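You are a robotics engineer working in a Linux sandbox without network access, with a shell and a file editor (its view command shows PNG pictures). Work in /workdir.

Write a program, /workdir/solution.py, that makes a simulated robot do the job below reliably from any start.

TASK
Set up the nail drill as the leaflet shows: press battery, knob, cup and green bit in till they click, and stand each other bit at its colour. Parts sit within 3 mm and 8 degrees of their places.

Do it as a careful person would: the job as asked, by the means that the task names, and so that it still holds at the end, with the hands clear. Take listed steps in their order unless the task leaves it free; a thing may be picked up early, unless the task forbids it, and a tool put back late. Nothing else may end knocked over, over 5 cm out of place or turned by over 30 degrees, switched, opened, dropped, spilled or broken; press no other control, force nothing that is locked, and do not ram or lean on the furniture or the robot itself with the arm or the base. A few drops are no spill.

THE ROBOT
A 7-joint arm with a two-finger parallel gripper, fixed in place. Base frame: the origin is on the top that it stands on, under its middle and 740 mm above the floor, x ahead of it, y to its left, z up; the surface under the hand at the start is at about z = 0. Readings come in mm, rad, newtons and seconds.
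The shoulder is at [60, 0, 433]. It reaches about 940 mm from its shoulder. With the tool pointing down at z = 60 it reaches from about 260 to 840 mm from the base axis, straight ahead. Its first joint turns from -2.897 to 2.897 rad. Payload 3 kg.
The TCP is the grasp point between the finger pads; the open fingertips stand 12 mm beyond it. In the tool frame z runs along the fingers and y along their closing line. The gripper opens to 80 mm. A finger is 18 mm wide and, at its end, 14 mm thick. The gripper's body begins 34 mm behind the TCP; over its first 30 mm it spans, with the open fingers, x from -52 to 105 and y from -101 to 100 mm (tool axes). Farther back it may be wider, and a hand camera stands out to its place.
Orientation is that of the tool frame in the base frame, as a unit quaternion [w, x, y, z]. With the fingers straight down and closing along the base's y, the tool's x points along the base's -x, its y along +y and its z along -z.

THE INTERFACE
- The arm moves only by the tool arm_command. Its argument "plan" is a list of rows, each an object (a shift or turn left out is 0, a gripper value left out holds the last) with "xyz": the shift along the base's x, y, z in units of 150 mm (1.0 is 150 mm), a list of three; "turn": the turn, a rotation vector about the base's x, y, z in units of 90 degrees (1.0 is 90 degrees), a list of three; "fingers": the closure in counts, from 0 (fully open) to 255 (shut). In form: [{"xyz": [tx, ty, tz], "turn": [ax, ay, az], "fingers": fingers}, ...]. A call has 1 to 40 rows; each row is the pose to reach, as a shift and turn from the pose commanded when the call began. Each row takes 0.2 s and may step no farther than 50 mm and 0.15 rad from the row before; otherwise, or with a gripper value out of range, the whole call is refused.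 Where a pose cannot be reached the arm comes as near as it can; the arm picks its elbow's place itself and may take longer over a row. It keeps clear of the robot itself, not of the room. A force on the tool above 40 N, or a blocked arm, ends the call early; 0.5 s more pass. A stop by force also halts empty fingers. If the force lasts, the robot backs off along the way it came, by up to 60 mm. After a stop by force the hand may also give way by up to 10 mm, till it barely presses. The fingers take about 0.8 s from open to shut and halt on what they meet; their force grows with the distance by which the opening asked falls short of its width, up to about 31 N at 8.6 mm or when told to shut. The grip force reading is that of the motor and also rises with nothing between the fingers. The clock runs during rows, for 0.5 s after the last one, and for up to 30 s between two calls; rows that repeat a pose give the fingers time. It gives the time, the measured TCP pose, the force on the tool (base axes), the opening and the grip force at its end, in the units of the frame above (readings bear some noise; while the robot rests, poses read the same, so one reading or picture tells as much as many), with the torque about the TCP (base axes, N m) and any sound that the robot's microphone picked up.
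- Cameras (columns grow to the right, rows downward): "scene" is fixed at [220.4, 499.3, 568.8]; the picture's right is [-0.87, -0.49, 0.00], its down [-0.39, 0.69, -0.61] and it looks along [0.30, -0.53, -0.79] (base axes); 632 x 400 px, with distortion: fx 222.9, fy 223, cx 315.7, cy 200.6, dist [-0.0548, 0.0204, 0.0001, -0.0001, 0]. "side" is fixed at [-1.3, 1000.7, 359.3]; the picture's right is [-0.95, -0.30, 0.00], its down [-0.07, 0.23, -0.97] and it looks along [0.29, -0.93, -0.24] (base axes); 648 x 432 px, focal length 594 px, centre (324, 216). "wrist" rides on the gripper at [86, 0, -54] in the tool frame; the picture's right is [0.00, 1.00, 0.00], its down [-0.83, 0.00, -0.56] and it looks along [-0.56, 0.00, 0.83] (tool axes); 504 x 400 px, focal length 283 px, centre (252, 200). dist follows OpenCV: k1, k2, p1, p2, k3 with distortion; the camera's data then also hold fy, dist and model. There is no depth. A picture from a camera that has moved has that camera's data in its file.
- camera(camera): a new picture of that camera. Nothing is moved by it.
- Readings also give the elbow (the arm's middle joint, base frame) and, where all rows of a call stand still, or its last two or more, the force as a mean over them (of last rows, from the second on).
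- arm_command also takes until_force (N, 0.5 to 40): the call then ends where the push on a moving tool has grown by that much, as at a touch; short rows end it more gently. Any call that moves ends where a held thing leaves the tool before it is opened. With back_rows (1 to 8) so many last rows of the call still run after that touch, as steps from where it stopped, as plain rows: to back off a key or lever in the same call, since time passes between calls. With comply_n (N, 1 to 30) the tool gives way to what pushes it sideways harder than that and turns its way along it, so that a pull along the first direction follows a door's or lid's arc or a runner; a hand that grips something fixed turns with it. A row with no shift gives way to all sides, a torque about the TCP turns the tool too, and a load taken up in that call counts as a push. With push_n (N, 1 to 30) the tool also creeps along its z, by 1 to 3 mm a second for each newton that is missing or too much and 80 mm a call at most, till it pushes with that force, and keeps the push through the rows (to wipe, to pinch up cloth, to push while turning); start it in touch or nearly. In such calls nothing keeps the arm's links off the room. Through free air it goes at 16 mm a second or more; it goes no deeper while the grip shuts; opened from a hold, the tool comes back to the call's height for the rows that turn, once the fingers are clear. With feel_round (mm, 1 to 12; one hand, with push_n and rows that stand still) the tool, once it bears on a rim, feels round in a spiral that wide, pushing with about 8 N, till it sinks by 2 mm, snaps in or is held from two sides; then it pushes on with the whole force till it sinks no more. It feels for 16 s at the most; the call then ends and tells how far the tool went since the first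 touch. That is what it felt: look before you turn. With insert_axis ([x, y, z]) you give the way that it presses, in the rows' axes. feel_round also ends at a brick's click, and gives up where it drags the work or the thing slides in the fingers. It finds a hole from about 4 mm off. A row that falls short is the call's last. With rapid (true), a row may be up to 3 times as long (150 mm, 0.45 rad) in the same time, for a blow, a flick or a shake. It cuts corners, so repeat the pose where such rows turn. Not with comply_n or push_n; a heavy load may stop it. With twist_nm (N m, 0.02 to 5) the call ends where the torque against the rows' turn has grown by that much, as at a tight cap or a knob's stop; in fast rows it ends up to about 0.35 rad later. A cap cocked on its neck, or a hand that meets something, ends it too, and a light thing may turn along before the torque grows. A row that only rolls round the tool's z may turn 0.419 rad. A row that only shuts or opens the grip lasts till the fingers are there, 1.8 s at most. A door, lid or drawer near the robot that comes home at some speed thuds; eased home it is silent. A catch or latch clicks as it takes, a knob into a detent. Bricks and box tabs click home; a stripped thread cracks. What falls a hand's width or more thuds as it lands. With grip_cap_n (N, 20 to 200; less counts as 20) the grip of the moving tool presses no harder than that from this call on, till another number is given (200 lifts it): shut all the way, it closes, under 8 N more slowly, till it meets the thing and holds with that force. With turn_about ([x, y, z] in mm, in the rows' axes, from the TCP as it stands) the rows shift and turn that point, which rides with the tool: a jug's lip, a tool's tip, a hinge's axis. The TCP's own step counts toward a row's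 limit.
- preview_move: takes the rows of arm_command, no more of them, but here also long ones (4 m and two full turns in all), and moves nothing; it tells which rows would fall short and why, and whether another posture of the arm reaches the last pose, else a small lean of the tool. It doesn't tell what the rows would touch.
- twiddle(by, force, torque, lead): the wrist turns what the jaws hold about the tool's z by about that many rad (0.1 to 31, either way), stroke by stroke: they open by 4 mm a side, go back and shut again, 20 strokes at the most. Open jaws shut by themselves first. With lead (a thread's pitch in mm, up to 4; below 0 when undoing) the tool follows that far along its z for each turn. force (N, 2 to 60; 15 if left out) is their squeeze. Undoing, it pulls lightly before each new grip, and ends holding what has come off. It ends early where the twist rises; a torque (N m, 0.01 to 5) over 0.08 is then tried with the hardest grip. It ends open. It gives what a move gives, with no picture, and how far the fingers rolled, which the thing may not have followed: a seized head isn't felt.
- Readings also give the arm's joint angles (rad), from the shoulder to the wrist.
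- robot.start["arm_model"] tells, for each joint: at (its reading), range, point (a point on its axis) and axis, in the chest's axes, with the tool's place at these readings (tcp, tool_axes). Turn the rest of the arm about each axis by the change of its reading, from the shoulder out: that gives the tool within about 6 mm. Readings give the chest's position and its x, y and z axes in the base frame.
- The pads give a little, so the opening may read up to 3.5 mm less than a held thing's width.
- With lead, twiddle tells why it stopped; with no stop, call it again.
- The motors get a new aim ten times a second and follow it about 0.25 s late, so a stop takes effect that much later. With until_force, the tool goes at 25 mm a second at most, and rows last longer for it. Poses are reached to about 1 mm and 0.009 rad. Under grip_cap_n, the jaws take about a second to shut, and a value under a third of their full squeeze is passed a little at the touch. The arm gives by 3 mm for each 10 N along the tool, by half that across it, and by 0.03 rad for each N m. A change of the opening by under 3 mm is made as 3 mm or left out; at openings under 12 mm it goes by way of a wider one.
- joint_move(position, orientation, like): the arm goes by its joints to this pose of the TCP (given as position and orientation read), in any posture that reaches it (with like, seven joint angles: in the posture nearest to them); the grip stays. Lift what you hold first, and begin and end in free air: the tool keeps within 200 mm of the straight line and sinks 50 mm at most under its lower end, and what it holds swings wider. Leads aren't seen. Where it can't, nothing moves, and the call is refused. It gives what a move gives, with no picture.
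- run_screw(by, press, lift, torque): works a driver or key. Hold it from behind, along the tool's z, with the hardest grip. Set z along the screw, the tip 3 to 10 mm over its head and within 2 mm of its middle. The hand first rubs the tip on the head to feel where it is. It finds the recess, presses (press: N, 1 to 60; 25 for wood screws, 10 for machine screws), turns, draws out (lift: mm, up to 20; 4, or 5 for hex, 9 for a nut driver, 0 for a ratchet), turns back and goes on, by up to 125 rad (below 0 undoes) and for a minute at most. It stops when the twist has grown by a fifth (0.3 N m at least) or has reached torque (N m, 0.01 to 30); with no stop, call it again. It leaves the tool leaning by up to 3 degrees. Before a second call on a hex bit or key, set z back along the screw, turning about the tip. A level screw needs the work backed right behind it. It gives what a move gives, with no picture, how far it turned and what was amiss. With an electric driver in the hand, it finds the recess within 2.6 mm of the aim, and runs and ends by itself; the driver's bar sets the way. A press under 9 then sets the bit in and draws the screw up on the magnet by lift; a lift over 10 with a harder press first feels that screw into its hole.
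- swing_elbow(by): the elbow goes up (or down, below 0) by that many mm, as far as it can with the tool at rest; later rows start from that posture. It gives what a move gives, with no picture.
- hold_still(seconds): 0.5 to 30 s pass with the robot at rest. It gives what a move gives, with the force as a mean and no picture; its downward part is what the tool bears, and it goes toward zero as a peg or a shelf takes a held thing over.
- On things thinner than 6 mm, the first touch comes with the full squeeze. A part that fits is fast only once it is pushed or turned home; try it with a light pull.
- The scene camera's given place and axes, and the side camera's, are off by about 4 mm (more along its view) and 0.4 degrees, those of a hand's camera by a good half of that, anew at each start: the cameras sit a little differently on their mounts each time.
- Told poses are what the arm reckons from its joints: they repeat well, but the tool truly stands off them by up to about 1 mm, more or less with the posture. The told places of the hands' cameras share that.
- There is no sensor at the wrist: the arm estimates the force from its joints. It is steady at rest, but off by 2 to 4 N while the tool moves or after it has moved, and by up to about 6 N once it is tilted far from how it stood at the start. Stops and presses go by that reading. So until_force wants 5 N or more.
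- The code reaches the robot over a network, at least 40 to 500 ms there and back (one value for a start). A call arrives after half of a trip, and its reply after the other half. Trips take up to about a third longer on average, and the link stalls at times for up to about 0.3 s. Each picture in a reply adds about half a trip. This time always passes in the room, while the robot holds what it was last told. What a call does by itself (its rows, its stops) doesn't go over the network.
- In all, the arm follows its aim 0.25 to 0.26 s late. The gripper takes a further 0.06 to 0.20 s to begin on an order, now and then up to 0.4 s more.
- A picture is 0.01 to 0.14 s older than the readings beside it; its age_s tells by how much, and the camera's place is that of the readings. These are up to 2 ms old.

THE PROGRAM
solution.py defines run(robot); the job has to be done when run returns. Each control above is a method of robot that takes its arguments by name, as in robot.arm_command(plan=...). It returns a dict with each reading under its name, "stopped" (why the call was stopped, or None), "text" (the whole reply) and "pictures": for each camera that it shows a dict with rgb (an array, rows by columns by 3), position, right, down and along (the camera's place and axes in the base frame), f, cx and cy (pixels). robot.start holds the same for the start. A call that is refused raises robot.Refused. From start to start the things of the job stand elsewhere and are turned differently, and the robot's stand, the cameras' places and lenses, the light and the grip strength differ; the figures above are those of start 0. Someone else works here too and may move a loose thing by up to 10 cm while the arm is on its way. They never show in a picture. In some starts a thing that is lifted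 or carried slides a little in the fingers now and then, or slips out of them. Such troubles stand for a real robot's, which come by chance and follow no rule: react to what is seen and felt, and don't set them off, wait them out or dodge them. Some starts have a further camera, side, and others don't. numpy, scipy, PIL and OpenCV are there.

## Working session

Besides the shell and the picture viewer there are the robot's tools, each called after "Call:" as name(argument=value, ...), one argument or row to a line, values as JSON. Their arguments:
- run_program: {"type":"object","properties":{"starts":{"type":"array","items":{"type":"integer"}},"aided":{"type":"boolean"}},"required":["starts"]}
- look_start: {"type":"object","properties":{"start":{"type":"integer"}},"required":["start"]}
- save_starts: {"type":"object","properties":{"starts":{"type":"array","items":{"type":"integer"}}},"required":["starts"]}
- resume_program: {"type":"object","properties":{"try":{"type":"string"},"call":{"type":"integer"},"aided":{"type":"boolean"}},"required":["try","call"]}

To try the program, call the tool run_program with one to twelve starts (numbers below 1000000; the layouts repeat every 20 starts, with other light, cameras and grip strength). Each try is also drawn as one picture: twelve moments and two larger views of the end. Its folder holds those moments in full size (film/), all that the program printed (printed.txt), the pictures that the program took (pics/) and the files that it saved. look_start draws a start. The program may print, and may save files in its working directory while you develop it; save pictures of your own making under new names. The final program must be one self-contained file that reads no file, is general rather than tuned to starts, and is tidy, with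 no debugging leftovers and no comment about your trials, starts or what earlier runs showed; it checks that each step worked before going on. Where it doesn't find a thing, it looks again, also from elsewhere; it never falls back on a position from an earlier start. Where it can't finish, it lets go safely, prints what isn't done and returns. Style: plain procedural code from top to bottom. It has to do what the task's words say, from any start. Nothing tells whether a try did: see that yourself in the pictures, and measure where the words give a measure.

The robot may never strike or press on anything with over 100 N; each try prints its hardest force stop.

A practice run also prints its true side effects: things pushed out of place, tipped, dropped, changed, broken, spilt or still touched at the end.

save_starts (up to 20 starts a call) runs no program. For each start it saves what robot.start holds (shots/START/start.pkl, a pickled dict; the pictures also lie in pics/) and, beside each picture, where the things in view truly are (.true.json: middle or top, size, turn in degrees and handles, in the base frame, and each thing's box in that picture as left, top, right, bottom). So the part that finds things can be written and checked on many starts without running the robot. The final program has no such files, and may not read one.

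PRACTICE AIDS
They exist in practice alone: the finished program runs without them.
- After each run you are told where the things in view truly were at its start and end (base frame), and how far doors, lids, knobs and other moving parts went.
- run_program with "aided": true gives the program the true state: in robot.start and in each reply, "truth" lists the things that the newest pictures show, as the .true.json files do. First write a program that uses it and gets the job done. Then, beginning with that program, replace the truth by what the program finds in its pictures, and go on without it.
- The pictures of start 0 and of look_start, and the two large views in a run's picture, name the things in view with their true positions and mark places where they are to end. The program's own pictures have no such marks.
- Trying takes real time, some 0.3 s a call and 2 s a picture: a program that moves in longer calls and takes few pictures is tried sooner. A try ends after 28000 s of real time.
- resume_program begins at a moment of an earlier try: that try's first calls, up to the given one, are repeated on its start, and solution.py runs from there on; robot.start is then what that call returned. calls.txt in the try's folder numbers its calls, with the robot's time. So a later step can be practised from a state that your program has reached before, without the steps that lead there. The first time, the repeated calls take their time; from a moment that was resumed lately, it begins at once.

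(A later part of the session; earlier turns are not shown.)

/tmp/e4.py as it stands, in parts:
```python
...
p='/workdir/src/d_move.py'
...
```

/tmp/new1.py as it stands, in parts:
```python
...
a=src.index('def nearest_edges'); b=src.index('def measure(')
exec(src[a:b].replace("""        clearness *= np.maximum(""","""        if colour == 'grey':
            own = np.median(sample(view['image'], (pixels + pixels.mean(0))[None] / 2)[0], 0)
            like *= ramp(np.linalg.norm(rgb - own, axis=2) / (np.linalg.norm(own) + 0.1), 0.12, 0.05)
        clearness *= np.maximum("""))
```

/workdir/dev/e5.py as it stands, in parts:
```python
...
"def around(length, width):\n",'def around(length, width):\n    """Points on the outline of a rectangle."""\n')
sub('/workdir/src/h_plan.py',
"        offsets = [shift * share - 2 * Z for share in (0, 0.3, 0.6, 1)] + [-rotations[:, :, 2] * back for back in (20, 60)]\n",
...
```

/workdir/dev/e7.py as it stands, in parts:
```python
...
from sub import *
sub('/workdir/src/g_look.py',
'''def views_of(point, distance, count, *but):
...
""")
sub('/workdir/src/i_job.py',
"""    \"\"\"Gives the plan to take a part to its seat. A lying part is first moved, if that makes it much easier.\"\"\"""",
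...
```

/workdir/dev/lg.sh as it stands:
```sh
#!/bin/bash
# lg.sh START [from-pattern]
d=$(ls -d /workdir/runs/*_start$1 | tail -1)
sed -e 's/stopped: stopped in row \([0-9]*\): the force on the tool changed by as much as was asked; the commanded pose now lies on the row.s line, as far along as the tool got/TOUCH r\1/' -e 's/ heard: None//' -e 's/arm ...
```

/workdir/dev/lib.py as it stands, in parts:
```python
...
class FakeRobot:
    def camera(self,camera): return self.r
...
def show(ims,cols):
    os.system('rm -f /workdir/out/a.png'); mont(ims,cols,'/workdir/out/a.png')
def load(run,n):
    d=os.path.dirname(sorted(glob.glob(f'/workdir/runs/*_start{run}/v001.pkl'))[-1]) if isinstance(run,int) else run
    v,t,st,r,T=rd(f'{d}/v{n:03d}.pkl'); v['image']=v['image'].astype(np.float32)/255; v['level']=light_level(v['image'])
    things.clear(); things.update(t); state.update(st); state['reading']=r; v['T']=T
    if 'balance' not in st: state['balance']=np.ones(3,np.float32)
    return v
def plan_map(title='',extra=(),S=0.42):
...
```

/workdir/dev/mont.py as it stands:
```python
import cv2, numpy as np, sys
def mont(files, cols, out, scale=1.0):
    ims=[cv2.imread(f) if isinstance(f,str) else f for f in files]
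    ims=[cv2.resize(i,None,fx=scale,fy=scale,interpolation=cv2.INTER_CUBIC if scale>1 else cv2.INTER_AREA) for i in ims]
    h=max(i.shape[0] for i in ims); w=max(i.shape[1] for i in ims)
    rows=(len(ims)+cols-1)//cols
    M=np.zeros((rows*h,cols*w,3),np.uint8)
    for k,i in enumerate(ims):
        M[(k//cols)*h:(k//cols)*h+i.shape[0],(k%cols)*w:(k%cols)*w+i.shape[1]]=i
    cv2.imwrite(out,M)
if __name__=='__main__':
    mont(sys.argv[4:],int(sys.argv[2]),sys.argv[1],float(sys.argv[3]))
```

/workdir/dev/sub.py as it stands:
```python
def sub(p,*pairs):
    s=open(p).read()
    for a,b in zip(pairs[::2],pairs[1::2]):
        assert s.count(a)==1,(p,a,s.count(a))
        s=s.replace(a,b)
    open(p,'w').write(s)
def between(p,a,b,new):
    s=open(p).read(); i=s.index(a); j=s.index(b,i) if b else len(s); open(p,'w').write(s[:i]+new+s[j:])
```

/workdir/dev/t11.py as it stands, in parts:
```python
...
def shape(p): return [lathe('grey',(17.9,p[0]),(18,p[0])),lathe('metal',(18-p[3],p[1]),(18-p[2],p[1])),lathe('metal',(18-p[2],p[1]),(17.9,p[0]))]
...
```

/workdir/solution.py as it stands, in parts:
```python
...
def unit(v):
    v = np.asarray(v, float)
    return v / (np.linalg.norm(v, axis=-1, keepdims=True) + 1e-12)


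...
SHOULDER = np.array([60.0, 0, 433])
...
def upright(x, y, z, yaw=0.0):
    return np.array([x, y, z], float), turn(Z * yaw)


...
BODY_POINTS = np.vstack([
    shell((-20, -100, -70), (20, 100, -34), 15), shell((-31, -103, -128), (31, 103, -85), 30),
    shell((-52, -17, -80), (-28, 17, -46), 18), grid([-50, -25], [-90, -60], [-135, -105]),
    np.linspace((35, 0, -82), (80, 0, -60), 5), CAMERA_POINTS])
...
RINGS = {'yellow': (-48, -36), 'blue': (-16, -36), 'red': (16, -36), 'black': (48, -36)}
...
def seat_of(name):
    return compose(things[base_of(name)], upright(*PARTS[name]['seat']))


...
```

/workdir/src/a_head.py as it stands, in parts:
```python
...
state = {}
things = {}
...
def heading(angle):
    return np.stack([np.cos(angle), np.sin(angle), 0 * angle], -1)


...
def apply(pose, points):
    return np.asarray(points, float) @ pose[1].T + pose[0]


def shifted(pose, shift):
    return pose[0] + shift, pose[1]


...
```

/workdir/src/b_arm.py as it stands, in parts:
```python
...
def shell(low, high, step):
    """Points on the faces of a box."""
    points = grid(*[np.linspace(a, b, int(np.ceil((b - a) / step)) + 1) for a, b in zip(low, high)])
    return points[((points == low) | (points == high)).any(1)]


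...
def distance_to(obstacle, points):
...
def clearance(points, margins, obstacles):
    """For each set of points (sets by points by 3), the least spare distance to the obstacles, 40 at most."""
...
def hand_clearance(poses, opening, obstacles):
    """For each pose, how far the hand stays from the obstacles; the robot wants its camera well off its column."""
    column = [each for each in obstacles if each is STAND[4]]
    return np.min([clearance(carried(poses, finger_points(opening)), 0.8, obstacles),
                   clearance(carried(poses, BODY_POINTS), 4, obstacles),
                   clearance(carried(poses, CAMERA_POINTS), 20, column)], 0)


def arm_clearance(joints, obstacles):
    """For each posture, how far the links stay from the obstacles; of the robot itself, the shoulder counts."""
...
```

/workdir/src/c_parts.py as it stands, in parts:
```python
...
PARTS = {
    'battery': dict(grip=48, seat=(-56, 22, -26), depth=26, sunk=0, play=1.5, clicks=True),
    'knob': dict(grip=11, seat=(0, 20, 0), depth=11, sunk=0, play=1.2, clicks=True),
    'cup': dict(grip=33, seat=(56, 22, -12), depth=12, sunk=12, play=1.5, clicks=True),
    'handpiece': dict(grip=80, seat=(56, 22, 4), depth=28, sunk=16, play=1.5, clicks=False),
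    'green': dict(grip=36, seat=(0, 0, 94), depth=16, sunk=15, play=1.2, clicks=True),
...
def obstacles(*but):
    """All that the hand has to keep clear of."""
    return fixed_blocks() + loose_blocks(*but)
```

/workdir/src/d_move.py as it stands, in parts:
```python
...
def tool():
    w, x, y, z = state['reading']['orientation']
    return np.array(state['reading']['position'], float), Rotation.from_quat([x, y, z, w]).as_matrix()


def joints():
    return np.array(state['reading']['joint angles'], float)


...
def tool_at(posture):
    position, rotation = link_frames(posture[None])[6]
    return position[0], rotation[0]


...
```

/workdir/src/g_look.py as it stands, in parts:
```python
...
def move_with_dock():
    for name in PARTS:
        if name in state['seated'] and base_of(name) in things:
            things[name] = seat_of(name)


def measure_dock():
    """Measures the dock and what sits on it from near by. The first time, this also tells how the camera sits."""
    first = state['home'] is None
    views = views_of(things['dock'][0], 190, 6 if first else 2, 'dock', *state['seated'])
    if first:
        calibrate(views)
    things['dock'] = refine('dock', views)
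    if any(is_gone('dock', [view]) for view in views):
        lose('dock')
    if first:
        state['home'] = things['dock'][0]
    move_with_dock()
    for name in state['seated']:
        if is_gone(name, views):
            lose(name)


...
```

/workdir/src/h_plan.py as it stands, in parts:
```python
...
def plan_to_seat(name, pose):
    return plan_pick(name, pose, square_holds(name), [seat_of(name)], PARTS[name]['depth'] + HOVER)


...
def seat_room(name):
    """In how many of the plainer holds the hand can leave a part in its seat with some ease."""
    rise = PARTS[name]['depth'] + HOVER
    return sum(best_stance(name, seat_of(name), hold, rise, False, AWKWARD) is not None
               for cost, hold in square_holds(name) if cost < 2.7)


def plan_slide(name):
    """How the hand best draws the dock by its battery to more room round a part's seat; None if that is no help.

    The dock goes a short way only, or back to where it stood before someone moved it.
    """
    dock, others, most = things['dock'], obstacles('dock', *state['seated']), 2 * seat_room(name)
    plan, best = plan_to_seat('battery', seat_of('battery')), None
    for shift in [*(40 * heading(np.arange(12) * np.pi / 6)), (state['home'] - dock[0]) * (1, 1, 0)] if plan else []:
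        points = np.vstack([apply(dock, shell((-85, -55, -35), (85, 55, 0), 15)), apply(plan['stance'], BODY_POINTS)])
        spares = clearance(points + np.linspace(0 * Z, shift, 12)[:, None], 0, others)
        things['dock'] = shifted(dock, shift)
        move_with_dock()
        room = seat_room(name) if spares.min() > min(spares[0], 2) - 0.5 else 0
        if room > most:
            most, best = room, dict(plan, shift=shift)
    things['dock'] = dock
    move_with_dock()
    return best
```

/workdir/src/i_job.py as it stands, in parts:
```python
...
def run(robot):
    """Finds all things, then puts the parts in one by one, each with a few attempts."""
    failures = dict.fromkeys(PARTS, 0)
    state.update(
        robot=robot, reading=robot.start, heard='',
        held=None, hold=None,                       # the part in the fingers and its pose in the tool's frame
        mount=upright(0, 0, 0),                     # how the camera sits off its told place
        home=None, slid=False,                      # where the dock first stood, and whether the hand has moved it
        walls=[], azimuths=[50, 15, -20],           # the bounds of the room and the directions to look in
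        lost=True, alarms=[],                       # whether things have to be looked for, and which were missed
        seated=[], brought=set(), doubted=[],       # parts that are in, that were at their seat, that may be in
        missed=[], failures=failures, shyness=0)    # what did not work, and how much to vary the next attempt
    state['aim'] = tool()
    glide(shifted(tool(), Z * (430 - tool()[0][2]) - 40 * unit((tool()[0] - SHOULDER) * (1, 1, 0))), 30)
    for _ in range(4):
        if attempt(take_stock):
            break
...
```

```bash
cd /workdir; ls runs/036_start367/v*.pkl | tail -1; cat > dev/t80.py <<'E'
exec(open('/workdir/dev/lib.py').read())
d='/workdir/runs/036_start367'
n=len(glob.glob(d+'/v*.pkl')); v=load(d,n)
print(state['seated'],things['dock'][0],state['failures'],[k for k in things])
state['shyness']=0
dock=things['dock']
names=[k for k in PARTS if k not in state['seated']]
print('now',{k:seat_room(k) for k in names})
others=obstacles('dock',*state['seated'])
for shift in 40*heading(np.arange(12)*np.pi/6):
    things['dock']=shifted(dock,shift); move_with_dock()
    points=apply(dock, shell((-85, -55, -35), (85, 55, 0), 15))
    sp=clearance(points + np.linspace(0 * Z, shift, 12)[:, None], 0, others)
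    print(shift,sp.min().round(1),{k:seat_room(k) for k in names},flush=True)
E
timeout 550 python dev/t80.py
```

```text
runs/036_start367/v099.pkl
['battery', 'knob', 'cup', 'handpiece', 'green'] [196.44 154.07  39.43] {'battery': 2, 'knob': 0, 'cup': 0, 'handpiece': 0, 'green': 0, 'black': 7, 'red': 7, 'blue': 7, 'yellow': 7} ['leaflet', 'first board', 'second board', 'blue', 'yellow', 'black', 'dock', 'battery', 'knob', 'cup', 'handpiece', 'green', 'red']
now {'black': 1, 'red': 1, 'blue': 0, 'yellow': 0}
[40.  0.  0.] 4.4 {'black': 1, 'red': 3, 'blue': 5, 'yellow': 10}
[34.64 20.    0.  ] 4.4 {'black': 1, 'red': 3, 'blue': 5, 'yellow': 10}
[20.   34.64  0.  ] 4.4 {'black': 1, 'red': 3, 'blue': 5, 'yellow': 9}
[ 0. 40.  0.] 4.4 {'black': 1, 'red': 1, 'blue': 0, 'yellow': 5}
[-20.    34.64   0.  ] 4.4 {'black': 0, 'red': 0, 'blue': 0, 'yellow': 0}
[-34.64  20.     0.  ] 4.4 {'black': 0, 'red': 0, 'blue': 0, 'yellow': 0}
[-40.   0.   0.] 4.4 {'black': 0, 'red': 0, 'blue': 0, 'yellow': 0}
[-34.64 -20.     0.  ] 3.9 {'black': 0, 'red': 0, 'blue': 0, 'yellow': 0}
[-20.   -34.64   0.  ] 4.4 {'black': 0, 'red': 0, 'blue': 0, 'yellow': 0}
[ -0. -40.   0.] 4.4 {'black': 0, 'red': 1, 'blue': 0, 'yellow': 0}
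[ 20.   -34.64   0.  ] 4.4 {'black': 1, 'red': 1, 'blue': 5, 'yellow': 2}
[ 34.64 -20.     0.  ] 4.4 {'black': 1, 'red': 3, 'blue': 5, 'yellow': 5}
```

```bash
cd /workdir; python - <<'E'
exec(open('/workdir/dev/sub.py').read())
between('src/h_plan.py','def plan_slide(name):',None,'''def plan_slide(name):
    """How the hand best draws the dock a short way by its battery to more room round the seats; None if no help."""
    def total_room():
        return sum(np.sqrt(seat_room(each)) for each in {name, *RINGS} - set(state['seated']))

    dock, others, least = things['dock'], obstacles('dock', *state['seated']), seat_room(name)
    plan, most, best = plan_to_seat('battery', seat_of('battery')), total_room(), None
    for shift in 40 * heading(np.arange(12) * np.pi / 6) if plan else []:
        points = np.vstack([apply(dock, shell((-85, -55, -35), (85, 55, 0), 15)), apply(plan['stance'], BODY_POINTS)])
        spares = clearance(points + np.linspace(0 * Z, shift, 12)[:, None], 0, others)
        things['dock'] = shifted(dock, shift)
        move_with_dock()
        room = total_room() if spares.min() > min(spares[0], 2) - 0.5 and seat_room(name) > least else 0
        if room > most:
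            most, best = room, dict(plan, shift=shift)
    things['dock'] = dock
    move_with_dock()
    return best
''')
sub('src/g_look.py',"    first = state['home'] is None\n","    first = not state['calibrated']\n","""    if first:
        state['home'] = things['dock'][0]
""","""    state['calibrated'] = True
""")
sub('src/i_job.py',"""        mount=upright(0, 0, 0),                     # how the camera sits off its told place
        home=None, slid=False,                      # where the dock first stood, and whether the hand has moved it
""","""        mount=upright(0, 0, 0), calibrated=False,   # how the camera sits off its told place, and whether that is known
        slid=False,                                 # whether the hand has moved the dock
""")
E
cat > dev/t81.py <<'E'
exec(open('/workdir/dev/lib.py').read())
d='/workdir/runs/036_start367'
n=len(glob.glob(d+'/v*.pkl')); v=load(d,n); state['shyness']=0
for k in ('black','red','blue'):
    t=time.time(); p=plan_slide(k); print(k,p and p['shift'],time.time()-t)
E
timeout 550 python dev/t81.py
cat > dev/x_slide.py <<'E'


# ---- forced slide test
_seat_room=seat_room; DOCK0=[]
def seat_room(name):
    if not DOCK0: DOCK0.append(things['dock'][0].copy())
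    d=things['dock'][0]-DOCK0[0]
    return int(max(0,unit((DOCK0[0]-SHOULDER)*(1,1,0))@d/4))
_install=install
def install(name):
    if name in RINGS and not state['slid'] and not DOCK0: state['failures'][name]=1
    return _install(name)
E
cat src/*.py dev/x_debug.py dev/x_slide.py > solution.py; python -m py_compile solution.py; awk 'length>120' src/*.py; grep -n "home'" src/*.py
```

```text
black None 8.715823888778687
red [40.  0.  0.] 23.34471035003662
blue [40.  0.  0.] 28.573240756988525
```

Call:
run_program(
  starts=[381,386],
  aided=true,
)

```text
start 381: the program ran to its end; ended at 1465 s after 812 calls; force stops 1, the hardest at 46 N; side effects: none; picture: runs/038_start381/film.png
truly, at the start (base frame, mm): nail drill dock middle [371.0, -43.0, 26.0], turned 145.0 degrees; drill handpiece middle [558.0, 81.0, 59.0], turned 42.0 degrees; polishing bit middle [216.0, -249.0, 28.0], turned 47.0 degrees; polishing bit middle [240.0, -72.0, 7.0], turned 84.0 degrees; polishing bit middle [299.0, -216.0, 29.0], turned 47.0 degrees; polishing bit middle [242.0, -162.0, 27.0], turned 47.0 degrees; drill battery pack middle [531.0, 218.0, 49.0], turned -118.0 degrees; speed knob middle [492.0, 149.0, 29.0], turned 42.0 degrees; handpiece cup middle [611.0, 135.0, 30.0], turned 42.0 degrees; polishing bit middle [154.0, -189.0, 30.0], turned 47.0 degrees; nail drill leaflet middle [630.0, -172.0, 133.0], turned -132.0 degrees; nail drill parts board middle [214.0, -191.0, 10.0], turned -133.0 degrees
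truly, at the end (base frame, mm): nail drill dock middle [437.0, -24.0, 26.0], turned 147.0 degrees; drill handpiece middle [378.0, -12.0, 99.0], turned 28.0 degrees; polishing bit middle [496.0, -19.0, 45.0], turned 63.0 degrees; polishing bit middle [469.0, -2.0, 46.0], turned -120.0 degrees; polishing bit middle [442.0, 15.0, 46.0], turned 24.0 degrees; polishing bit middle [416.0, 32.0, 44.0], turned 30.0 degrees; drill battery pack middle [472.0, -73.0, 43.0], turned 146.0 degrees; speed knob middle [426.0, -40.0, 49.0], turned 166.0 degrees; handpiece cup middle [377.0, -12.0, 50.0], turned -121.0 degrees; polishing bit middle [378.0, -12.0, 163.0], turned 110.0 degrees
Trouble: the dock is not where it was.
Trouble: the dock is not where it was.
Trouble: the yellow is not where it was.
The nail drill is set up.
cpu 275 pictures 142

start 386: the program ran to its end; ended at 1086 s after 652 calls; force stops 0; side effects: none; picture: runs/038_start386/film.png
truly, at the start (base frame, mm): nail drill dock middle [312.0, 123.0, 26.0], turned 156.0 degrees; drill handpiece middle [312.0, 319.0, 59.0], turned 92.0 degrees; polishing bit middle [312.0, -173.0, 28.0], turned 100.0 degrees; polishing bit middle [179.0, -114.0, 29.0], turned 100.0 degrees; polishing bit middle [336.0, -87.0, 29.0], turned 100.0 degrees; polishing bit middle [258.0, -100.0, 27.0], turned 100.0 degrees; drill battery pack middle [189.0, 384.0, 49.0], turned -68.0 degrees; speed knob middle [217.0, 310.0, 29.0], turned 92.0 degrees; handpiece cup middle [411.0, 422.0, 15.0], turned -75.0 degrees; polishing bit middle [228.0, -187.0, 30.0], turned 100.0 degrees; nail drill leaflet middle [545.0, 114.0, 133.0], turned -84.0 degrees; nail drill parts board middle [265.0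, -140.0, 10.0], turned -80.0 degrees
truly, at the end (base frame, mm): nail drill dock middle [313.0, 127.0, 26.0], turned 157.0 degrees; drill handpiece middle [253.0, 129.0, 99.0], turned -24.0 degrees; polishing bit middle [371.0, 142.0, 45.0], turned 127.0 degrees; polishing bit middle [341.0, 154.0, 46.0], turned 125.0 degrees; polishing bit middle [313.0, 167.0, 46.0], turned 161.0 degrees; polishing bit middle [283.0, 178.0, 44.0], turned -120.0 degrees; drill battery pack middle [356.0, 85.0, 44.0], turned 156.0 degrees; speed knob middle [305.0, 108.0, 49.0], turned -116.0 degrees; handpiece cup middle [253.0, 128.0, 50.0], turned -23.0 degrees; polishing bit middle [253.0, 129.0, 163.0], turned -180.0 degrees; nail drill leaflet middle [545.0, 114.0, 133.0], turned -84.0 degrees
Trouble: the dock is not where it was.
The nail drill is set up.
cpu 172 pictures 119
```

```bash
cd /workdir; for s in 381 386; do echo == $s; dev/lg.sh $s | grep -n "slide\|dock.*RAISED\|RAISED\|measure_dock\|take_stock\|40 N\|46" | grep -v "refine\|measure_hold\|plan_pick\|inspect" | cut -c1-200; done; grep -A12 "plan_slide" runs/038_start386/log.txt | cut -c1-200;  grep -A12 "plan_slide" runs/038_start381/log.txt | cut -c1-200
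```

```text
== 381
3:79s measure_dock v11 c31 cpu4 [0.9 -0.8 1.7] err [0.1 -0.6 -0.4] tilt 0:0
13:249s take_stock v29 c104 cpu77 
16:306s pick blue RAISED Failed('the dock is not where it was') v 30 call 116
17:306s prepare blue RAISED Failed('the dock is not where it was') v 30 call 116
20:342s measure_dock v37 c135 [0.9 -0.8 1.7] err [-0. 0.1 -0.6] tilt 0:0
21:342s take_stock v37 c135 cpu7 
37:391s call 169 TOUCH r11 F [2.2, -1.3, -0.8] at [466.5, -71.9, 83.4] gap 20.9
38:419s call 189 stopped: None heard: snap F [2.3, -0.8, 3.5] at [466.7, -71.7, 65.7] gap 20.9
60:510s offset_from_seat knob v53 c246 -0.28893753251259113 err [0.8 -0.6 -0.3] tilt 0:0
61:510s place knob v53 c246 cpu4 
63:510s prepare cup v53 c246 
100:669s offset_from_seat handpiece v70 c346 0.0316305421880827 err [0.9 -0.5 -0.5] tilt 0:0
101:669s place handpiece v70 c346 cpu6 
103:669s prepare green v70 c346 
122:762s plan_slide blue v78 c400 [40. 0. 0.]
126:813s measure_dock v86 c426 [0.9 -0.8 1.7] err [0.2 0.1 -0.5] tilt 0:0
127:813s take_stock v86 c426 cpu4 
139:902s joint_move call 462 stopped: the force on the tool passed its limit at 46 N (the readings are from after the stop); the commanded pose is now the measured one F [-12.0, -17.5, -0.4] at 
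148:1030s call 546 TOUCH r9 F [-1.1, 0.5, -0.7] at [584.4, 182.7, 34.5] gap 26.6
171:1148s pick black RAISED Failed('the yellow is not where it was') v 105 call 620
174:1191s take_stock v112 c642 cpu8 
232:1446s offset_from_seat black v139 c802 0.4023802112223791 err [-0.2 0.3 -0.4] tilt 0:0
233:1446s place black v139 c802 cpu5 
235:1459s measure_dock v141 c809 [0.9 -0.8 1.7] err [0.1 -0. -0.6] tilt 0:0
== 386
3:87s measure_dock v12 c39 cpu6 [0.4 -0.6 0.1] err [-0.5 1.4 -1.1] tilt 0:0
13:257s take_stock v30 c116 cpu70 
32:346s offset_from_seat battery v38 c176 -0.25970374767667437 err [-0.2 0.1 -2.2] tilt 0:1
33:346s place battery v38 c176 cpu4 
35:346s prepare knob v38 c176 cpu4 
52:425s offset_from_seat knob v46 c229 -0.26749240529839113 err [0.2 1.3 -1. ] tilt 0:0
53:425s place knob v46 c229 cpu5 
55:425s prepare cup v46 c229 
91:578s offset_from_seat handpiece v62 c326 0.4714659721819885 err [0.4 1.5 -1.1] tilt 0:0
114:675s plan_slide black v71 c386 [20. 34.6 0. ]
118:732s measure_dock v80 c416 [0.4 -0.6 0.1] err [0.1 0.7 -1. ] tilt 0:0
119:732s take_stock v80 c416 cpu7 
138:798s offset_from_seat red v89 c458 0.7304647408677596 err [-0.8 1.1 -1.4] tilt 0:0
156:865s offset_from_seat blue v97 c501 -0.24575467752460867 err [-0.6 0.7 -0.8] tilt 0:1
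174:930s call 546 TOUCH r4 F [0.0, -0.5, -0.9] at [372.6, 141.9, 80.2] gap 8.9
196:1058s offset_from_seat black v115 c637 -0.013366229482464576 err [-0.1 -0.1 -1.3] tilt 0:1
200:1081s measure_dock v118 c649 cpu4 [0.4 -0.6 0.1] err [0.1 1. -0.9] tilt 0:0
675s plan_slide black v71 c386 cpu1 [20.  34.6  0. ]
688s    arm_command call 393 stopped: stopped in row 4: the force on the tool changed by as much as was asked; the commanded pose now lies on the row's line, as far along as the tool got heard: None F
718s survey  v78 c410 cpu2 [50, 15, -20, -55, -90, 85]
732s refine dock v80 c416 cpu0 [313.1 127.7  39. ] err [ 0.1  0.7 -1. ] tilt 0:0
732s measure_dock  v80 c416 cpu3 [ 0.4 -0.6  0.1] err [ 0.1  0.7 -1. ] tilt 0:0
732s take_stock  v80 c416 cpu7 
732s plan_pick red v80 c416 cpu2 cost 1.3 slant 15 skew -0 at [336.4 -86.8  48.7] open 24 q [-0.2  0.3 -0.1  2.8  0.3  0.3 -3.3] goal [312.5 167.1  21. ]
732s prepare red v80 c416 cpu2 
744s refine red v81 c421 cpu0 [336.4 -85.8   4. ] err [-0.2  0.9 -1.5] tilt 2:3
747s refine red v82 c423 cpu0 [336.  -85.7   3.5] err [-0.7  1.1 -2. ] tilt 2:3
749s refine red v83 c425 cpu0 [336.5 -85.9   4.2] err [-0.   0.8 -1.3] tilt 1:3
758s    grasped grip@[0.5 0.  3.6] tip@[10.8 -0.  43.3]
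758s measure_hold  v84 c430 cpu1 grip@[ 0.6 -0.2  3.7] tip@[11.7  0.6 43.1] slant 15.7 side -1.2 gap 9.1 err [ 0.5  0.1 -0.5] tilt 2:3
762s plan_slide blue v78 c400 cpu0 [40.  0.  0.]
776s    arm_command call 407 stopped: stopped in row 6: the force on the tool changed by as much as was asked; the commanded pose now lies on the row's line, as far along as the tool got heard: None F
802s survey  v84 c421 cpu0 [50, 15, -20, -55, -90]
813s refine dock v86 c426 cpu0 [437.2 -23.9  39.5] err [ 0.2  0.1 -0.5] tilt 0:0
813s measure_dock  v86 c426 cpu1 [ 0.9 -0.8  1.7] err [ 0.2  0.1 -0.5] tilt 0:0
813s take_stock  v86 c426 cpu4 
813s plan_pick blue v86 c426 cpu0 False
813s plan_pick blue v86 c426 cpu3 True
813s plan_pick blue v86 c426 cpu1 True
813s plan_pick blue v86 c426 cpu0 False
813s plan_pick blue v86 c426 cpu2 True
813s plan_pick blue v86 c426 cpu1 True
813s plan_pick blue v86 c426 cpu2 False
```

View /workdir/runs/038_start381/film.png

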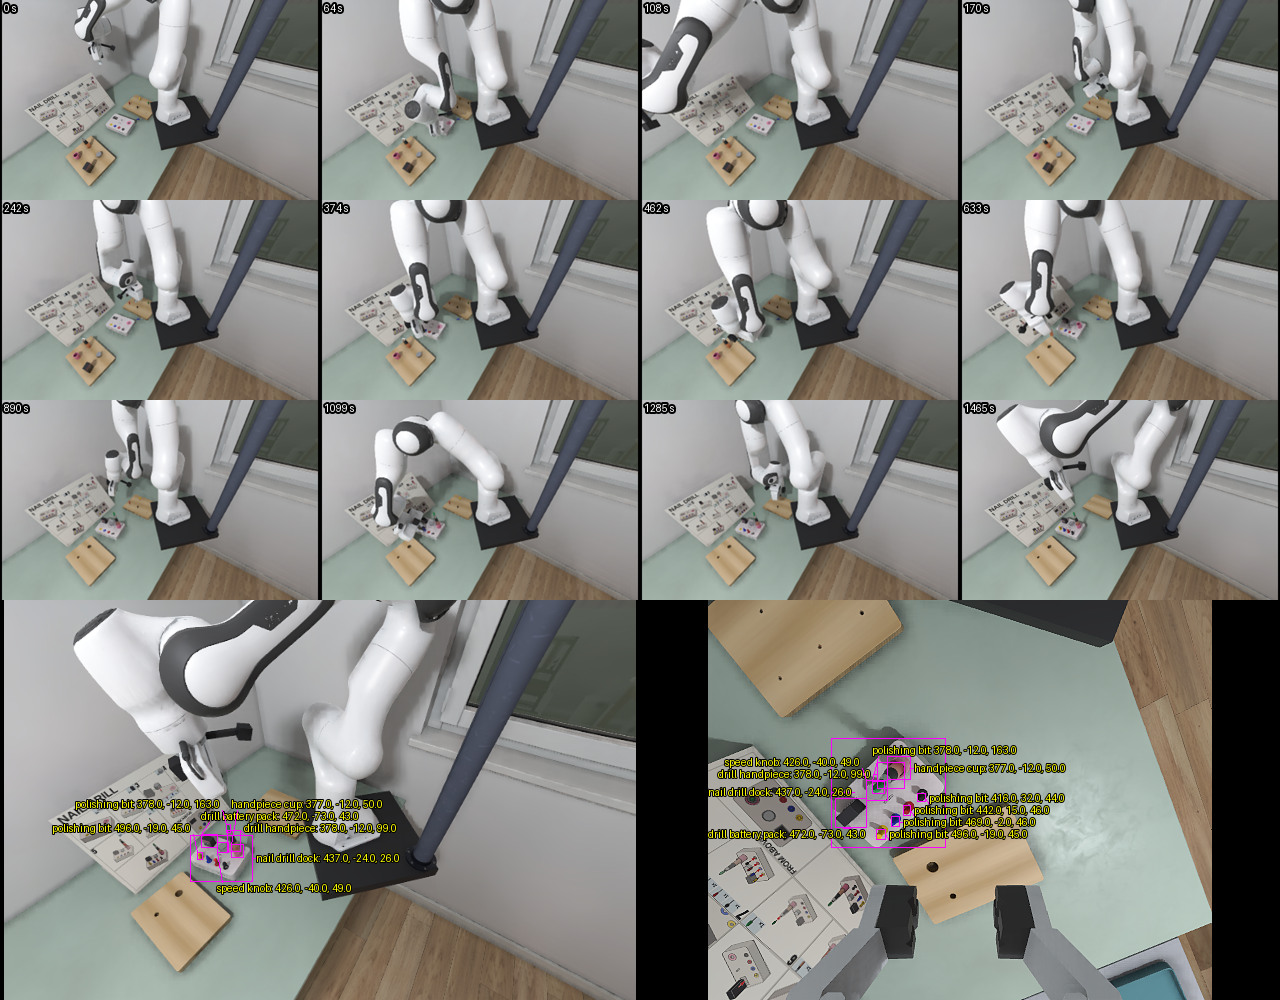

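```bash
cd /workdir; grep "call 393 " runs/038_start386/log.txt | cut -c150-400; grep "call 407 " runs/038_start381/log.txt | cut -c150-400; sed -n '/^813s take_stock/,/^1060s/p' runs/038_start381/log.txt | grep -v "plan_pick.*\(False\|True\)" | cut -c1-330 | head -40; grep -n "^ *46[0-4]\b" runs/038_start381/calls.txt | cut -c1-400; ls runs/038_start381/film
```

```text
's line, as far along as the tool got heard: None F [-0.4, 1.0, 0.4] at [357.4, 85.2, 64.8] gap 20.6
's line, as far along as the tool got heard: None F [3.0, -0.7, 1.3] at [472.8, -72.7, 66.0] gap 20.9
813s take_stock  v86 c426 cpu4 
813s plan_pick blue v86 c426 cpu3 cost 11.9 slant 91 skew -32 at [251.6 -73.5  14.7] open 33 q [-0.1  0.5 -0.4  2.8 -1.9 -0.1  1. ] goal [564.1 152.4  31. ]
855s refine blue v87 c433 cpu0 [216.9 -69.7  11.9] err [ 0.1 -1.  -0.1] tilt 102:101
858s refine blue v88 c435 cpu0 [216.8 -70.   12.6] err [ 0.  -1.2  0.4] tilt 102:101
861s refine blue v89 c437 cpu0 [216.8 -69.7  11.8] err [ 0.1 -1.  -0. ] tilt 102:101
864s    arm_command call 439 stopped: stopped in row 9: the force on the tool changed by as much as was asked; the commanded pose now lies on the row's line, as far along as the tool got heard: None F [0.7, -0.6, 1.0] at [251.6, -73.7, 13.8] gap 31.9
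873s    grasped grip@[0.1 0.  9.9] tip@[33.1  0.   8.2]
873s measure_hold  v90 c444 cpu0 grip@[-1.3 -1.4 10.1] tip@[31.3  3.4 11.8] slant 87.0 side -8.4 gap 10.8 err [ 0.7 -0.5 -0.5] tilt 98:98
873s    SLID from grasped grip@[0.1 0.  9.9] tip@[33.1  0.   8.2]
873s pick blue v90 c444 cpu3 
873s find_low_way  v90 c444 cpu2 None
873s find_low_way  v90 c444 cpu2 None
902s    joint_move call 462 stopped: the force on the tool passed its limit at 46 N (the readings are from after the stop); the commanded pose is now the measured one heard: None F [-12.0, -17.5, -0.4] at [285.9, -513.9, 376.5] gap 10.8
984s    arm_command call 523 stopped: stopped in row 13: the force on the tool changed by as much as was asked; the commanded pose now lies on the row's line, as far along as the tool got heard: None F [0.7, -0.9, 0.2] at [581.2, 182.0, 36.0] gap 10.6
1006s inspect blue v92 c533 cpu4 (True, 'err [ 0.3  0.  -0.2] tilt 100:101')
1006s put_down  v92 c533 cpu11 
1006s plan_pick blue v92 c533 cpu2 cost 11.1 slant 45 skew 0 at [584.4 182.5  35.4] open 26 q [ 0.6  1.3 -0.1  0.9 -0.3  1.7 -0.4] goal [470.2  -2.4  21.5]
1006s prepare blue v92 c533 cpu49 
1022s refine blue v93 c540 cpu0 [566.6 151.4  30.7] err [ 0.3 -0.  -0.4] tilt 100:101
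1025s refine blue v94 c542 cpu0 [566.3 151.5  30. ] err [ 0.1  0.  -0.7] tilt 99:101
1028s refine blue v95 c544 cpu0 [566.4 151.4  30.1] err [ 0.2 -0.  -0.8] tilt 99:101
1030s    arm_command call 546 stopped: stopped in row 9: the force on the tool changed by as much as was asked; the commanded pose now lies on the row's line, as far along as the tool got heard: None F [-1.1, 0.5, -0.7] at [584.4, 182.7, 34.5] gap 26.6
1040s    grasped grip@[-6.8  0.   8.8] tip@[16.3  0.  32.4]
1040s measure_hold  v96 c551 cpu1 grip@[-6.6 -0.7  9.4] tip@[17.  -0.9 32.4] slant 45.6 side 0.4 gap 10.6 err [ 0.5  0.  -0.8] tilt 101:101
1040s pick blue v96 c551 cpu3 
1040s find_low_way  v96 c551 cpu1 [320.8 115. ]
1061s refine dock v97 c566 cpu0 [437.1 -23.8  39.6] err [ 0.1  0.2 -0.4] tilt 0:0
1061s measure_hold  v97 c566 cpu1 grip@[-6.4  0.3  9.1] tip@[17.   0.3 32.4] slant 45.2 side 0.1 gap 10.6 err [-0.4 -0.  -0.1] tilt 1:0
1064s refine dock v98 c568 cpu0 [437.4 -24.   39.7] err [ 0.4  0.  -0.3] tilt 0:0
1064s measure_hold  v98 c568 cpu1 grip@[-6.4  0.5  9. ] tip@[16.9  0.4 32.4] slant 45.0 side 0.2 gap 10.6 err [-0.8  0.4  0. ] tilt 0:0
1067s refine dock v99 c570 cpu0 [437.3 -24.   39.7] err [ 0.3  0.  -0.3] tilt 0:0
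1067s measure_hold  v99 c570 cpu1 grip@[-6.6 -0.3  8.8] tip@[16.6 -0.4 32.2] slant 44.7 side 0.2 gap 10.6 err [-1.1  1.  -0. ] tilt 0:1
1070s    arm_command call 573 stopped: stopped in row 5: the force on the tool changed by as much as was asked; the commanded pose now lies on the row's line, as far along as the tool got heard: None F [1.0, 0.9, 1.3] at [481.5, -4.8, 74.7] gap 10.6
1074s push_in blue v99 c575 cpu0 False left [ 0.9  0.4 18.3] F [-0.5, 1.5, 7.6] 
1076s measure_hold  v100 c577 cpu1 grip@[-6.4  0.2  9.1] tip@[16.9  0.1 32.4] slant 44.9 side 0.0 gap 10.6 err [-0.9  0.1 -0.6] tilt 0:1
1079s    arm_command call 579 stopped: stopped in row 5: the force on the tool changed by as much as was asked; the commanded pose now lies on the row's line, as far along as the tool got heard: None F [1.6, 1.9, 0.8] at [478.6, -4.7, 73.0] gap 10.6
1104s push_in blue v100 c598 cpu0 True left [-0.  -0.1 -0.2] F [1.1, 1.8, 8.9] 
1104s offset_from_seat blue v101 c599 cpu0 0.4563917737424781 err [ 1.2 -0.3 -0.3] tilt 0:2
1111s offset_from_seat blue v102 c603 cpu0 -0.1616708022408595 err [ 1.2 -0.3 -0.3] tilt 0:2
1111s place blue v102 c603 cpu4 
460:460 900.5 s joint_move
461:461 901.7 s joint_move
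462:462 903.5 s joint_move
463:463 911.4 s joint_move
464:464 912.6 s joint_move
00_0s.png
01_64s.png
02_108s.png
03_170s.png
04_242s.png
05_374s.png
06_462s.png
07_633s.png
08_890s.png
09_1099s.png
10_1285s.png
11_1465s.png
```

```bash
cd /workdir; cat > solution.py <<'E'
import pickle
def run(robot):
    r=robot.start
    print({k:v for k,v in r.items() if k not in('pictures','truth','arm_model','text')}); print(r.get('text'))
    for c in ('scene','wrist','side'):
        try: robot.camera(camera=c)
        except robot.Refused as e: print(e)
E
cat > dev/t82.py <<'E'
exec(open('/workdir/dev/lib.py').read())
v=load('/workdir/runs/038_start381',90)
print(state['mat'],joints(),tool()[0])
for w in state['walls']: print(w[0],w[1][:,0])
cv2.imwrite('/workdir/out/a.png',plan_map('381'))
E
python dev/t82.py
```

```text
(array([[-0.71, -0.7 ],
       [-0.7 ,  0.71],
       [ 0.8 , -0.6 ],
       [ 0.7 , -0.72],
       [ 0.69,  0.72],
       [ 1.  ,  0.07],
       [ 0.94,  0.34]]), array([320.25,  86.14, 685.49, 680.51, 852.85, 919.66, 920.31])) [-0.29  0.54 -0.24  2.74 -1.94  0.02  1.05] [258.4 -70.8  62.5]
[-587.85 -579.2     0.  ] [-0.71 -0.7   0.  ]
[ 955.96 -709.5     0.  ] [ 0.8 -0.6  0. ]
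[ 826.39 -850.      0.  ] [ 0.7  -0.72  0.  ]
[940.36 979.54   0.  ] [0.69 0.72 0.  ]
[1421.04  101.5     0.  ] [1.   0.07 0.  ]
[1339.5   487.09    0.  ] [0.94 0.34 0.  ]
```

Call:
resume_program(
  try="038_start381",
  call=462,
)

```text
start 381: the program ran to its end; ended at 911 s after 3 calls; force stops 1, the hardest at 46 N; side effects: drill bit blue is still touched; picture: runs/039_start381/film.png
truly, at the start (base frame, mm): nail drill dock middle [371.0, -43.0, 26.0], turned 145.0 degrees; drill handpiece middle [558.0, 81.0, 59.0], turned 42.0 degrees; polishing bit middle [216.0, -249.0, 28.0], turned 47.0 degrees; polishing bit middle [240.0, -72.0, 7.0], turned 84.0 degrees; polishing bit middle [299.0, -216.0, 29.0], turned 47.0 degrees; polishing bit middle [242.0, -162.0, 27.0], turned 47.0 degrees; drill battery pack middle [531.0, 218.0, 49.0], turned -118.0 degrees; speed knob middle [492.0, 149.0, 29.0], turned 42.0 degrees; handpiece cup middle [611.0, 135.0, 30.0], turned 42.0 degrees; polishing bit middle [154.0, -189.0, 30.0], turned 47.0 degrees; nail drill leaflet middle [630.0, -172.0, 133.0], turned -132.0 degrees; nail drill parts board middle [214.0, -191.0, 10.0], turned -133.0 degrees
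truly, at the end (base frame, mm): nail drill dock middle [437.0, -24.0, 26.0], turned 147.0 degrees; drill handpiece middle [378.0, -12.0, 99.0], turned 28.0 degrees; polishing bit middle [215.0, -253.0, 28.0], turned 48.0 degrees; polishing bit middle [176.0, -572.0, 388.0], turned -12.0 degrees; polishing bit middle [298.0, -220.0, 29.0], turned 48.0 degrees; polishing bit middle [239.0, -166.0, 27.0], turned 48.0 degrees; drill battery pack middle [472.0, -73.0, 44.0], turned 146.0 degrees; speed knob middle [426.0, -40.0, 49.0], turned 166.0 degrees; handpiece cup middle [378.0, -12.0, 50.0], turned -121.0 degrees; polishing bit middle [378.0, -12.0, 163.0], turned 110.0 degrees
{'stopped': 'the force on the tool passed its limit at 46 N (the readings are from after the stop); the commanded pose is now the measured one', 'time_s': 903.5, 'position': [286.1, -513.9, 376.3], 'orientation': [0.283, 0.566, 0.755, -0.171], 'force': [-12.0, -17.5, -0.4], 'torque': [1.22, -0.71, 0.51], 'finger_gap': 10.8, 'finger_force': 23.2, 'joint angles': [-1.119, -0.019, -0.105, 2.538, -0.382, -0.054, 0.452], 'elbow': [86.1, -72.1, 751.0], 'chest position': [-0.2, -0.3, 433.1], 'chest axes': [[1.0, 0.0001, 0.0005], [-0.0001, 1.0, 0.0009], [-0.0005, -0.0009, 1.0]], 'stops so far': '1, the hardest at 46 N'}
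time_s: 903.5
position: [286.1, -513.9, 376.3]
orientation: [0.283, 0.566, 0.755, -0.171]
force: [-12.0, -17.5, -0.4]
torque: [1.22, -0.71, 0.51]
finger_gap: 10.8
finger_force: 23.2
joint angles: [-1.119, -0.019, -0.105, 2.538, -0.382, -0.054, 0.452]
elbow: [86.1, -72.1, 751.0]
chest position: [-0.2, -0.3, 433.1]
chest axes: [[1.0, 0.0001, 0.0005], [-0.0001, 1.0, 0.0009], [-0.0005, -0.0009, 1.0]]
stops so far: 1, the hardest at 46 N
stopped: the force on the tool passed its limit at 46 N (the readings are from after the stop); the commanded pose is now the measured one
```

```bash
cd /workdir; ls runs/039_start381/pics runs/039_start381/film; cat > dev/t83.py <<'E'
exec(open('/workdir/dev/lib.py').read())
v=load('/workdir/runs/038_start381',90)
q=np.array([-1.119, -0.019, -0.105, 2.538, -0.382, -0.054, 0.452]); P=tool_at(q); print(P)
for w in state['walls']: print(w[1][:,0],hand_clearance((P[0][None],P[1][None]),10,[w]),arm_clearance(q[None],[w]),distance_to(w,apply(P,BODY_POINTS)).min())
ims=[cv2.imread(f) for f in sorted(glob.glob('/workdir/runs/039_start381/pics/*.png'))]
print([i.shape for i in ims])
ims=[cv2.resize(i,(int(i.shape[1]*480/i.shape[0]),480)) for i in ims[-3:]]+[plan_map('381')]
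H=max(i.shape[0] for i in ims); W=max(i.shape[1] for i in ims)
show([cv2.copyMakeBorder(i,0,H-i.shape[0],0,W-i.shape[1],0) for i in ims],2)
E
python dev/t83.py
```

```text
runs/039_start381/film:
00_0s.png
01_52s.png
02_76s.png
03_129s.png
04_170s.png
05_218s.png
06_297s.png
07_374s.png
08_462s.png
09_633s.png
10_783s.png
11_911s.png

runs/039_start381/pics:
510_scene.json
510_scene.png
511_wrist.json
511_wrist.png
512_side.json
512_side.png
(array([ 285.12, -513.93,  376.22]), array([[-0.2 ,  0.95,  0.23],
       [ 0.76,  0.3 , -0.58],
       [-0.62,  0.06, -0.78]]))
[-0.71 -0.7   0.  ] [40.] [40.] 79.19267586159424
[ 0.8 -0.6  0. ] [40.] [40.] 102.41536061183945
[ 0.7  -0.72  0.  ] [40.] [40.] 79.27410946706163
[0.69 0.72 0.  ] [40.] [40.] 895.4425499761378
[1.   0.07 0.  ] [40.] [40.] 583.3551035163889
[0.94 0.34 0.  ] [40.] [40.] 729.7548332026693
[(400, 632, 3), (400, 504, 3), (432, 648, 3)]
```

View /workdir/out/a.png

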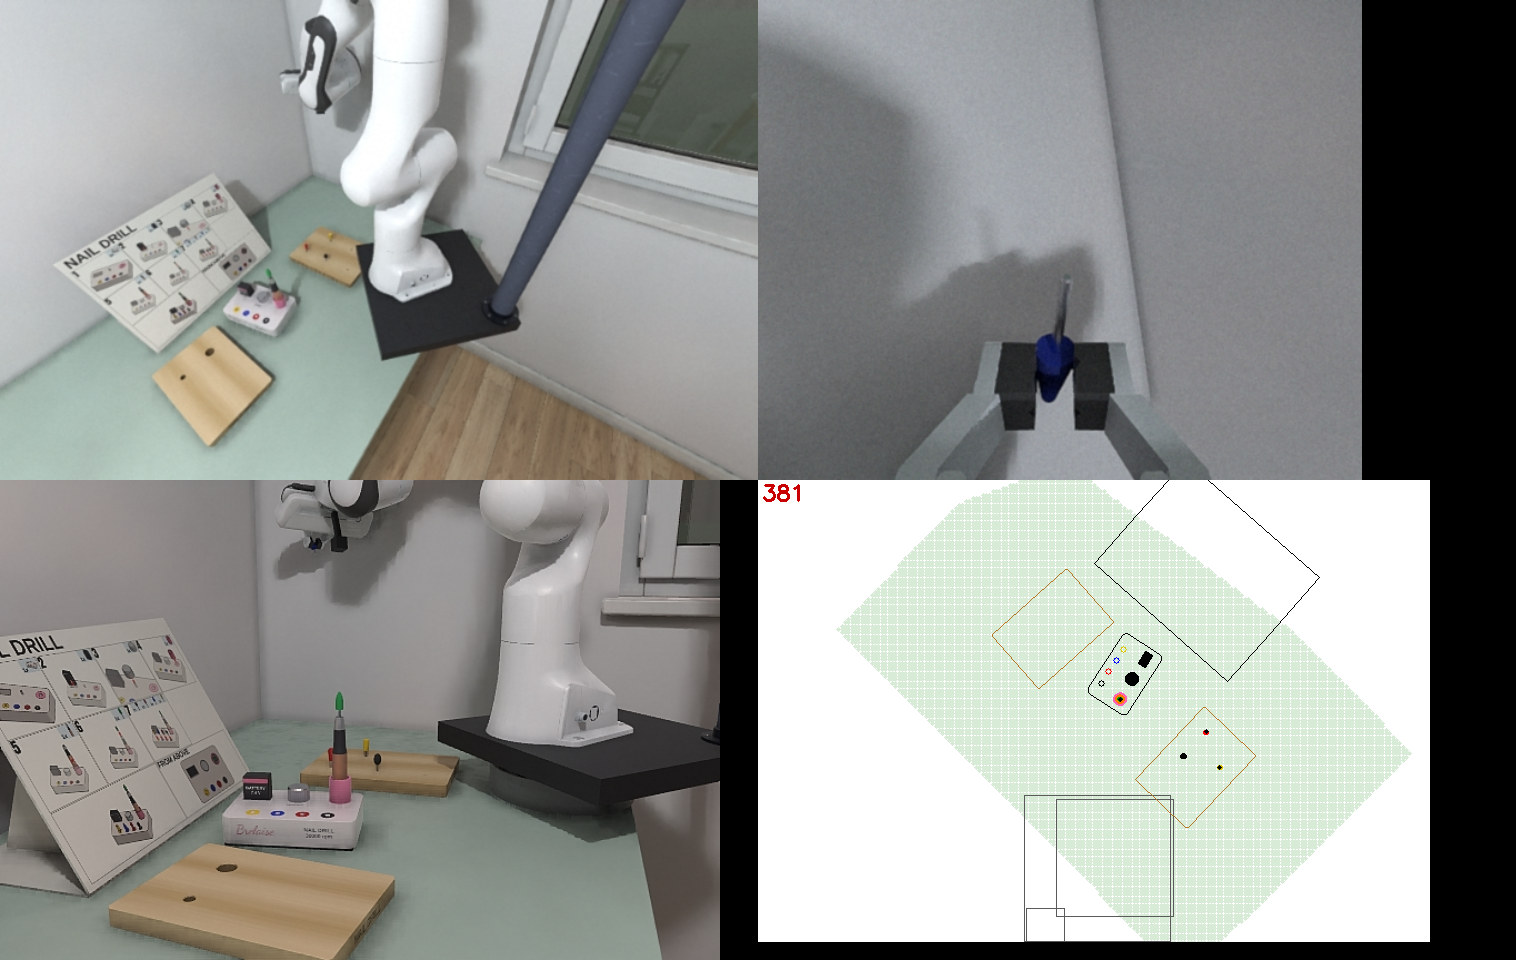

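```bash
cd /workdir; ls runs/038_start381 | grep -v "^v"; sed -n 440,480p runs/038_start381/calls.txt | tr '\n' ';'; echo; cat runs/039_start381/pics/511_wrist.json; echo; cat runs/039_start381/calls.txt | tail -5; grep -l "joint_move call.*stopped: [^N]" runs/0[2-3]*/log.txt | head -20;  grep -h "joint_move call.*stopped: [^N]" runs/0[2-3]*/log.txt | cut -c1-260 | head
```

```text
calls.txt
film
film.png
log.txt
pics
printed.txt
solution.py
440 867.4 s arm_command;441 869.3 s arm_command;442 870.9 s arm_command;443 873.4 s arm_command;444 873.7 s camera;445 881.6 s joint_move;446 882.9 s joint_move;447 884.1 s joint_move;448 885.4 s joint_move;449 886.7 s joint_move;450 887.9 s joint_move;451 889.1 s joint_move;452 890.5 s joint_move;453 891.7 s joint_move;454 892.9 s joint_move;455 894.3 s joint_move;456 895.5 s joint_move;457 896.7 s joint_move;458 898.0 s joint_move;459 899.2 s joint_move;460 900.5 s joint_move;461 901.7 s joint_move;462 903.5 s joint_move;463 911.4 s joint_move;464 912.6 s joint_move;465 913.7 s joint_move;466 914.9 s joint_move;467 916.1 s joint_move;468 917.2 s joint_move;469 918.4 s joint_move;470 919.6 s joint_move;471 920.7 s joint_move;472 922.1 s joint_move;473 923.3 s joint_move;474 924.5 s joint_move;475 925.6 s joint_move;476 926.9 s joint_move;477 928.0 s joint_move;478 929.2 s joint_move;479 930.3 s joint_move;480 931.5 s joint_move;
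{"position": [171.5, -470.4, 386.7], "right": [0.9954, 0.0468, 0.0844], "down": [-0.0679, -0.2822, 0.9569], "along": [0.0686, -0.9582, -0.2777], "f": 282.9, "cx": 252.0, "cy": 200.0, "age_s": 0.035}
461 901.7 s joint_move
462 903.5 s joint_move
463 909.2 s camera
464 909.9 s camera
465 910.5 s camera
runs/022_start275/log.txt
runs/032_start306/log.txt
runs/032_start310/log.txt
runs/033_start339/log.txt
runs/034_start341/log.txt
runs/034_start359/log.txt
runs/035_start378/log.txt
runs/036_start363/log.txt
runs/036_start364/log.txt
runs/036_start371/log.txt
runs/036_start372/log.txt
runs/037_start364/log.txt
runs/038_start381/log.txt
1120s    joint_move call 647 stopped: the held thing left the tool; the commanded pose is now the measured one heard: None F [-1.2, -0.8, 1.5] at [266.3, -68.3, 113.6] gap 0.0
902s    joint_move call 538 stopped: the held thing left the tool; the commanded pose is now the measured one heard: thud F [2.3, 2.3, 1.1] at [253.3, 352.5, 297.4] gap 0.0
1360s    joint_move call 806 stopped: the held thing left the tool; the commanded pose is now the measured one heard: None F [0.2, 0.7, 0.6] at [207.2, -337.2, 148.7] gap 0.0
337s    joint_move call 189 stopped: the held thing left the tool; the commanded pose is now the measured one heard: None F [0.0, -1.8, -0.4] at [395.5, 293.1, 100.1] gap 0.0
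1022s    joint_move call 614 stopped: the held thing left the tool; the commanded pose is now the measured one heard: thud, thud F [-0.1, -0.4, -3.6] at [391.7, -322.5, 296.0] gap 0.0
863s    joint_move call 537 stopped: the held thing left the tool; the commanded pose is now the measured one heard: thud, thud, thud F [0.9, 1.5, 0.3] at [399.7, -202.7, 237.7] gap 0.0
854s    joint_move call 466 stopped: the held thing left the tool; the commanded pose is now the measured one heard: thud F [0.2, -2.0, 3.2] at [563.6, -131.2, 209.0] gap 0.0
626s    joint_move call 331 stopped: the held thing left the tool; the commanded pose is now the measured one heard: thud F [1.4, 1.0, -0.9] at [393.4, -20.8, 228.6] gap 0.0
430s    joint_move call 221 stopped: the held thing left the tool; the commanded pose is now the measured one heard: thud F [0.7, 0.0, -1.3] at [494.6, 460.1, 195.3] gap 0.0
611s    joint_move call 294 stopped: the held thing left the tool; the commanded pose is now the measured one heard: thud, thud F [-0.4, -0.2, -3.4] at [582.1, 2.1, 374.6] gap 0.0
```

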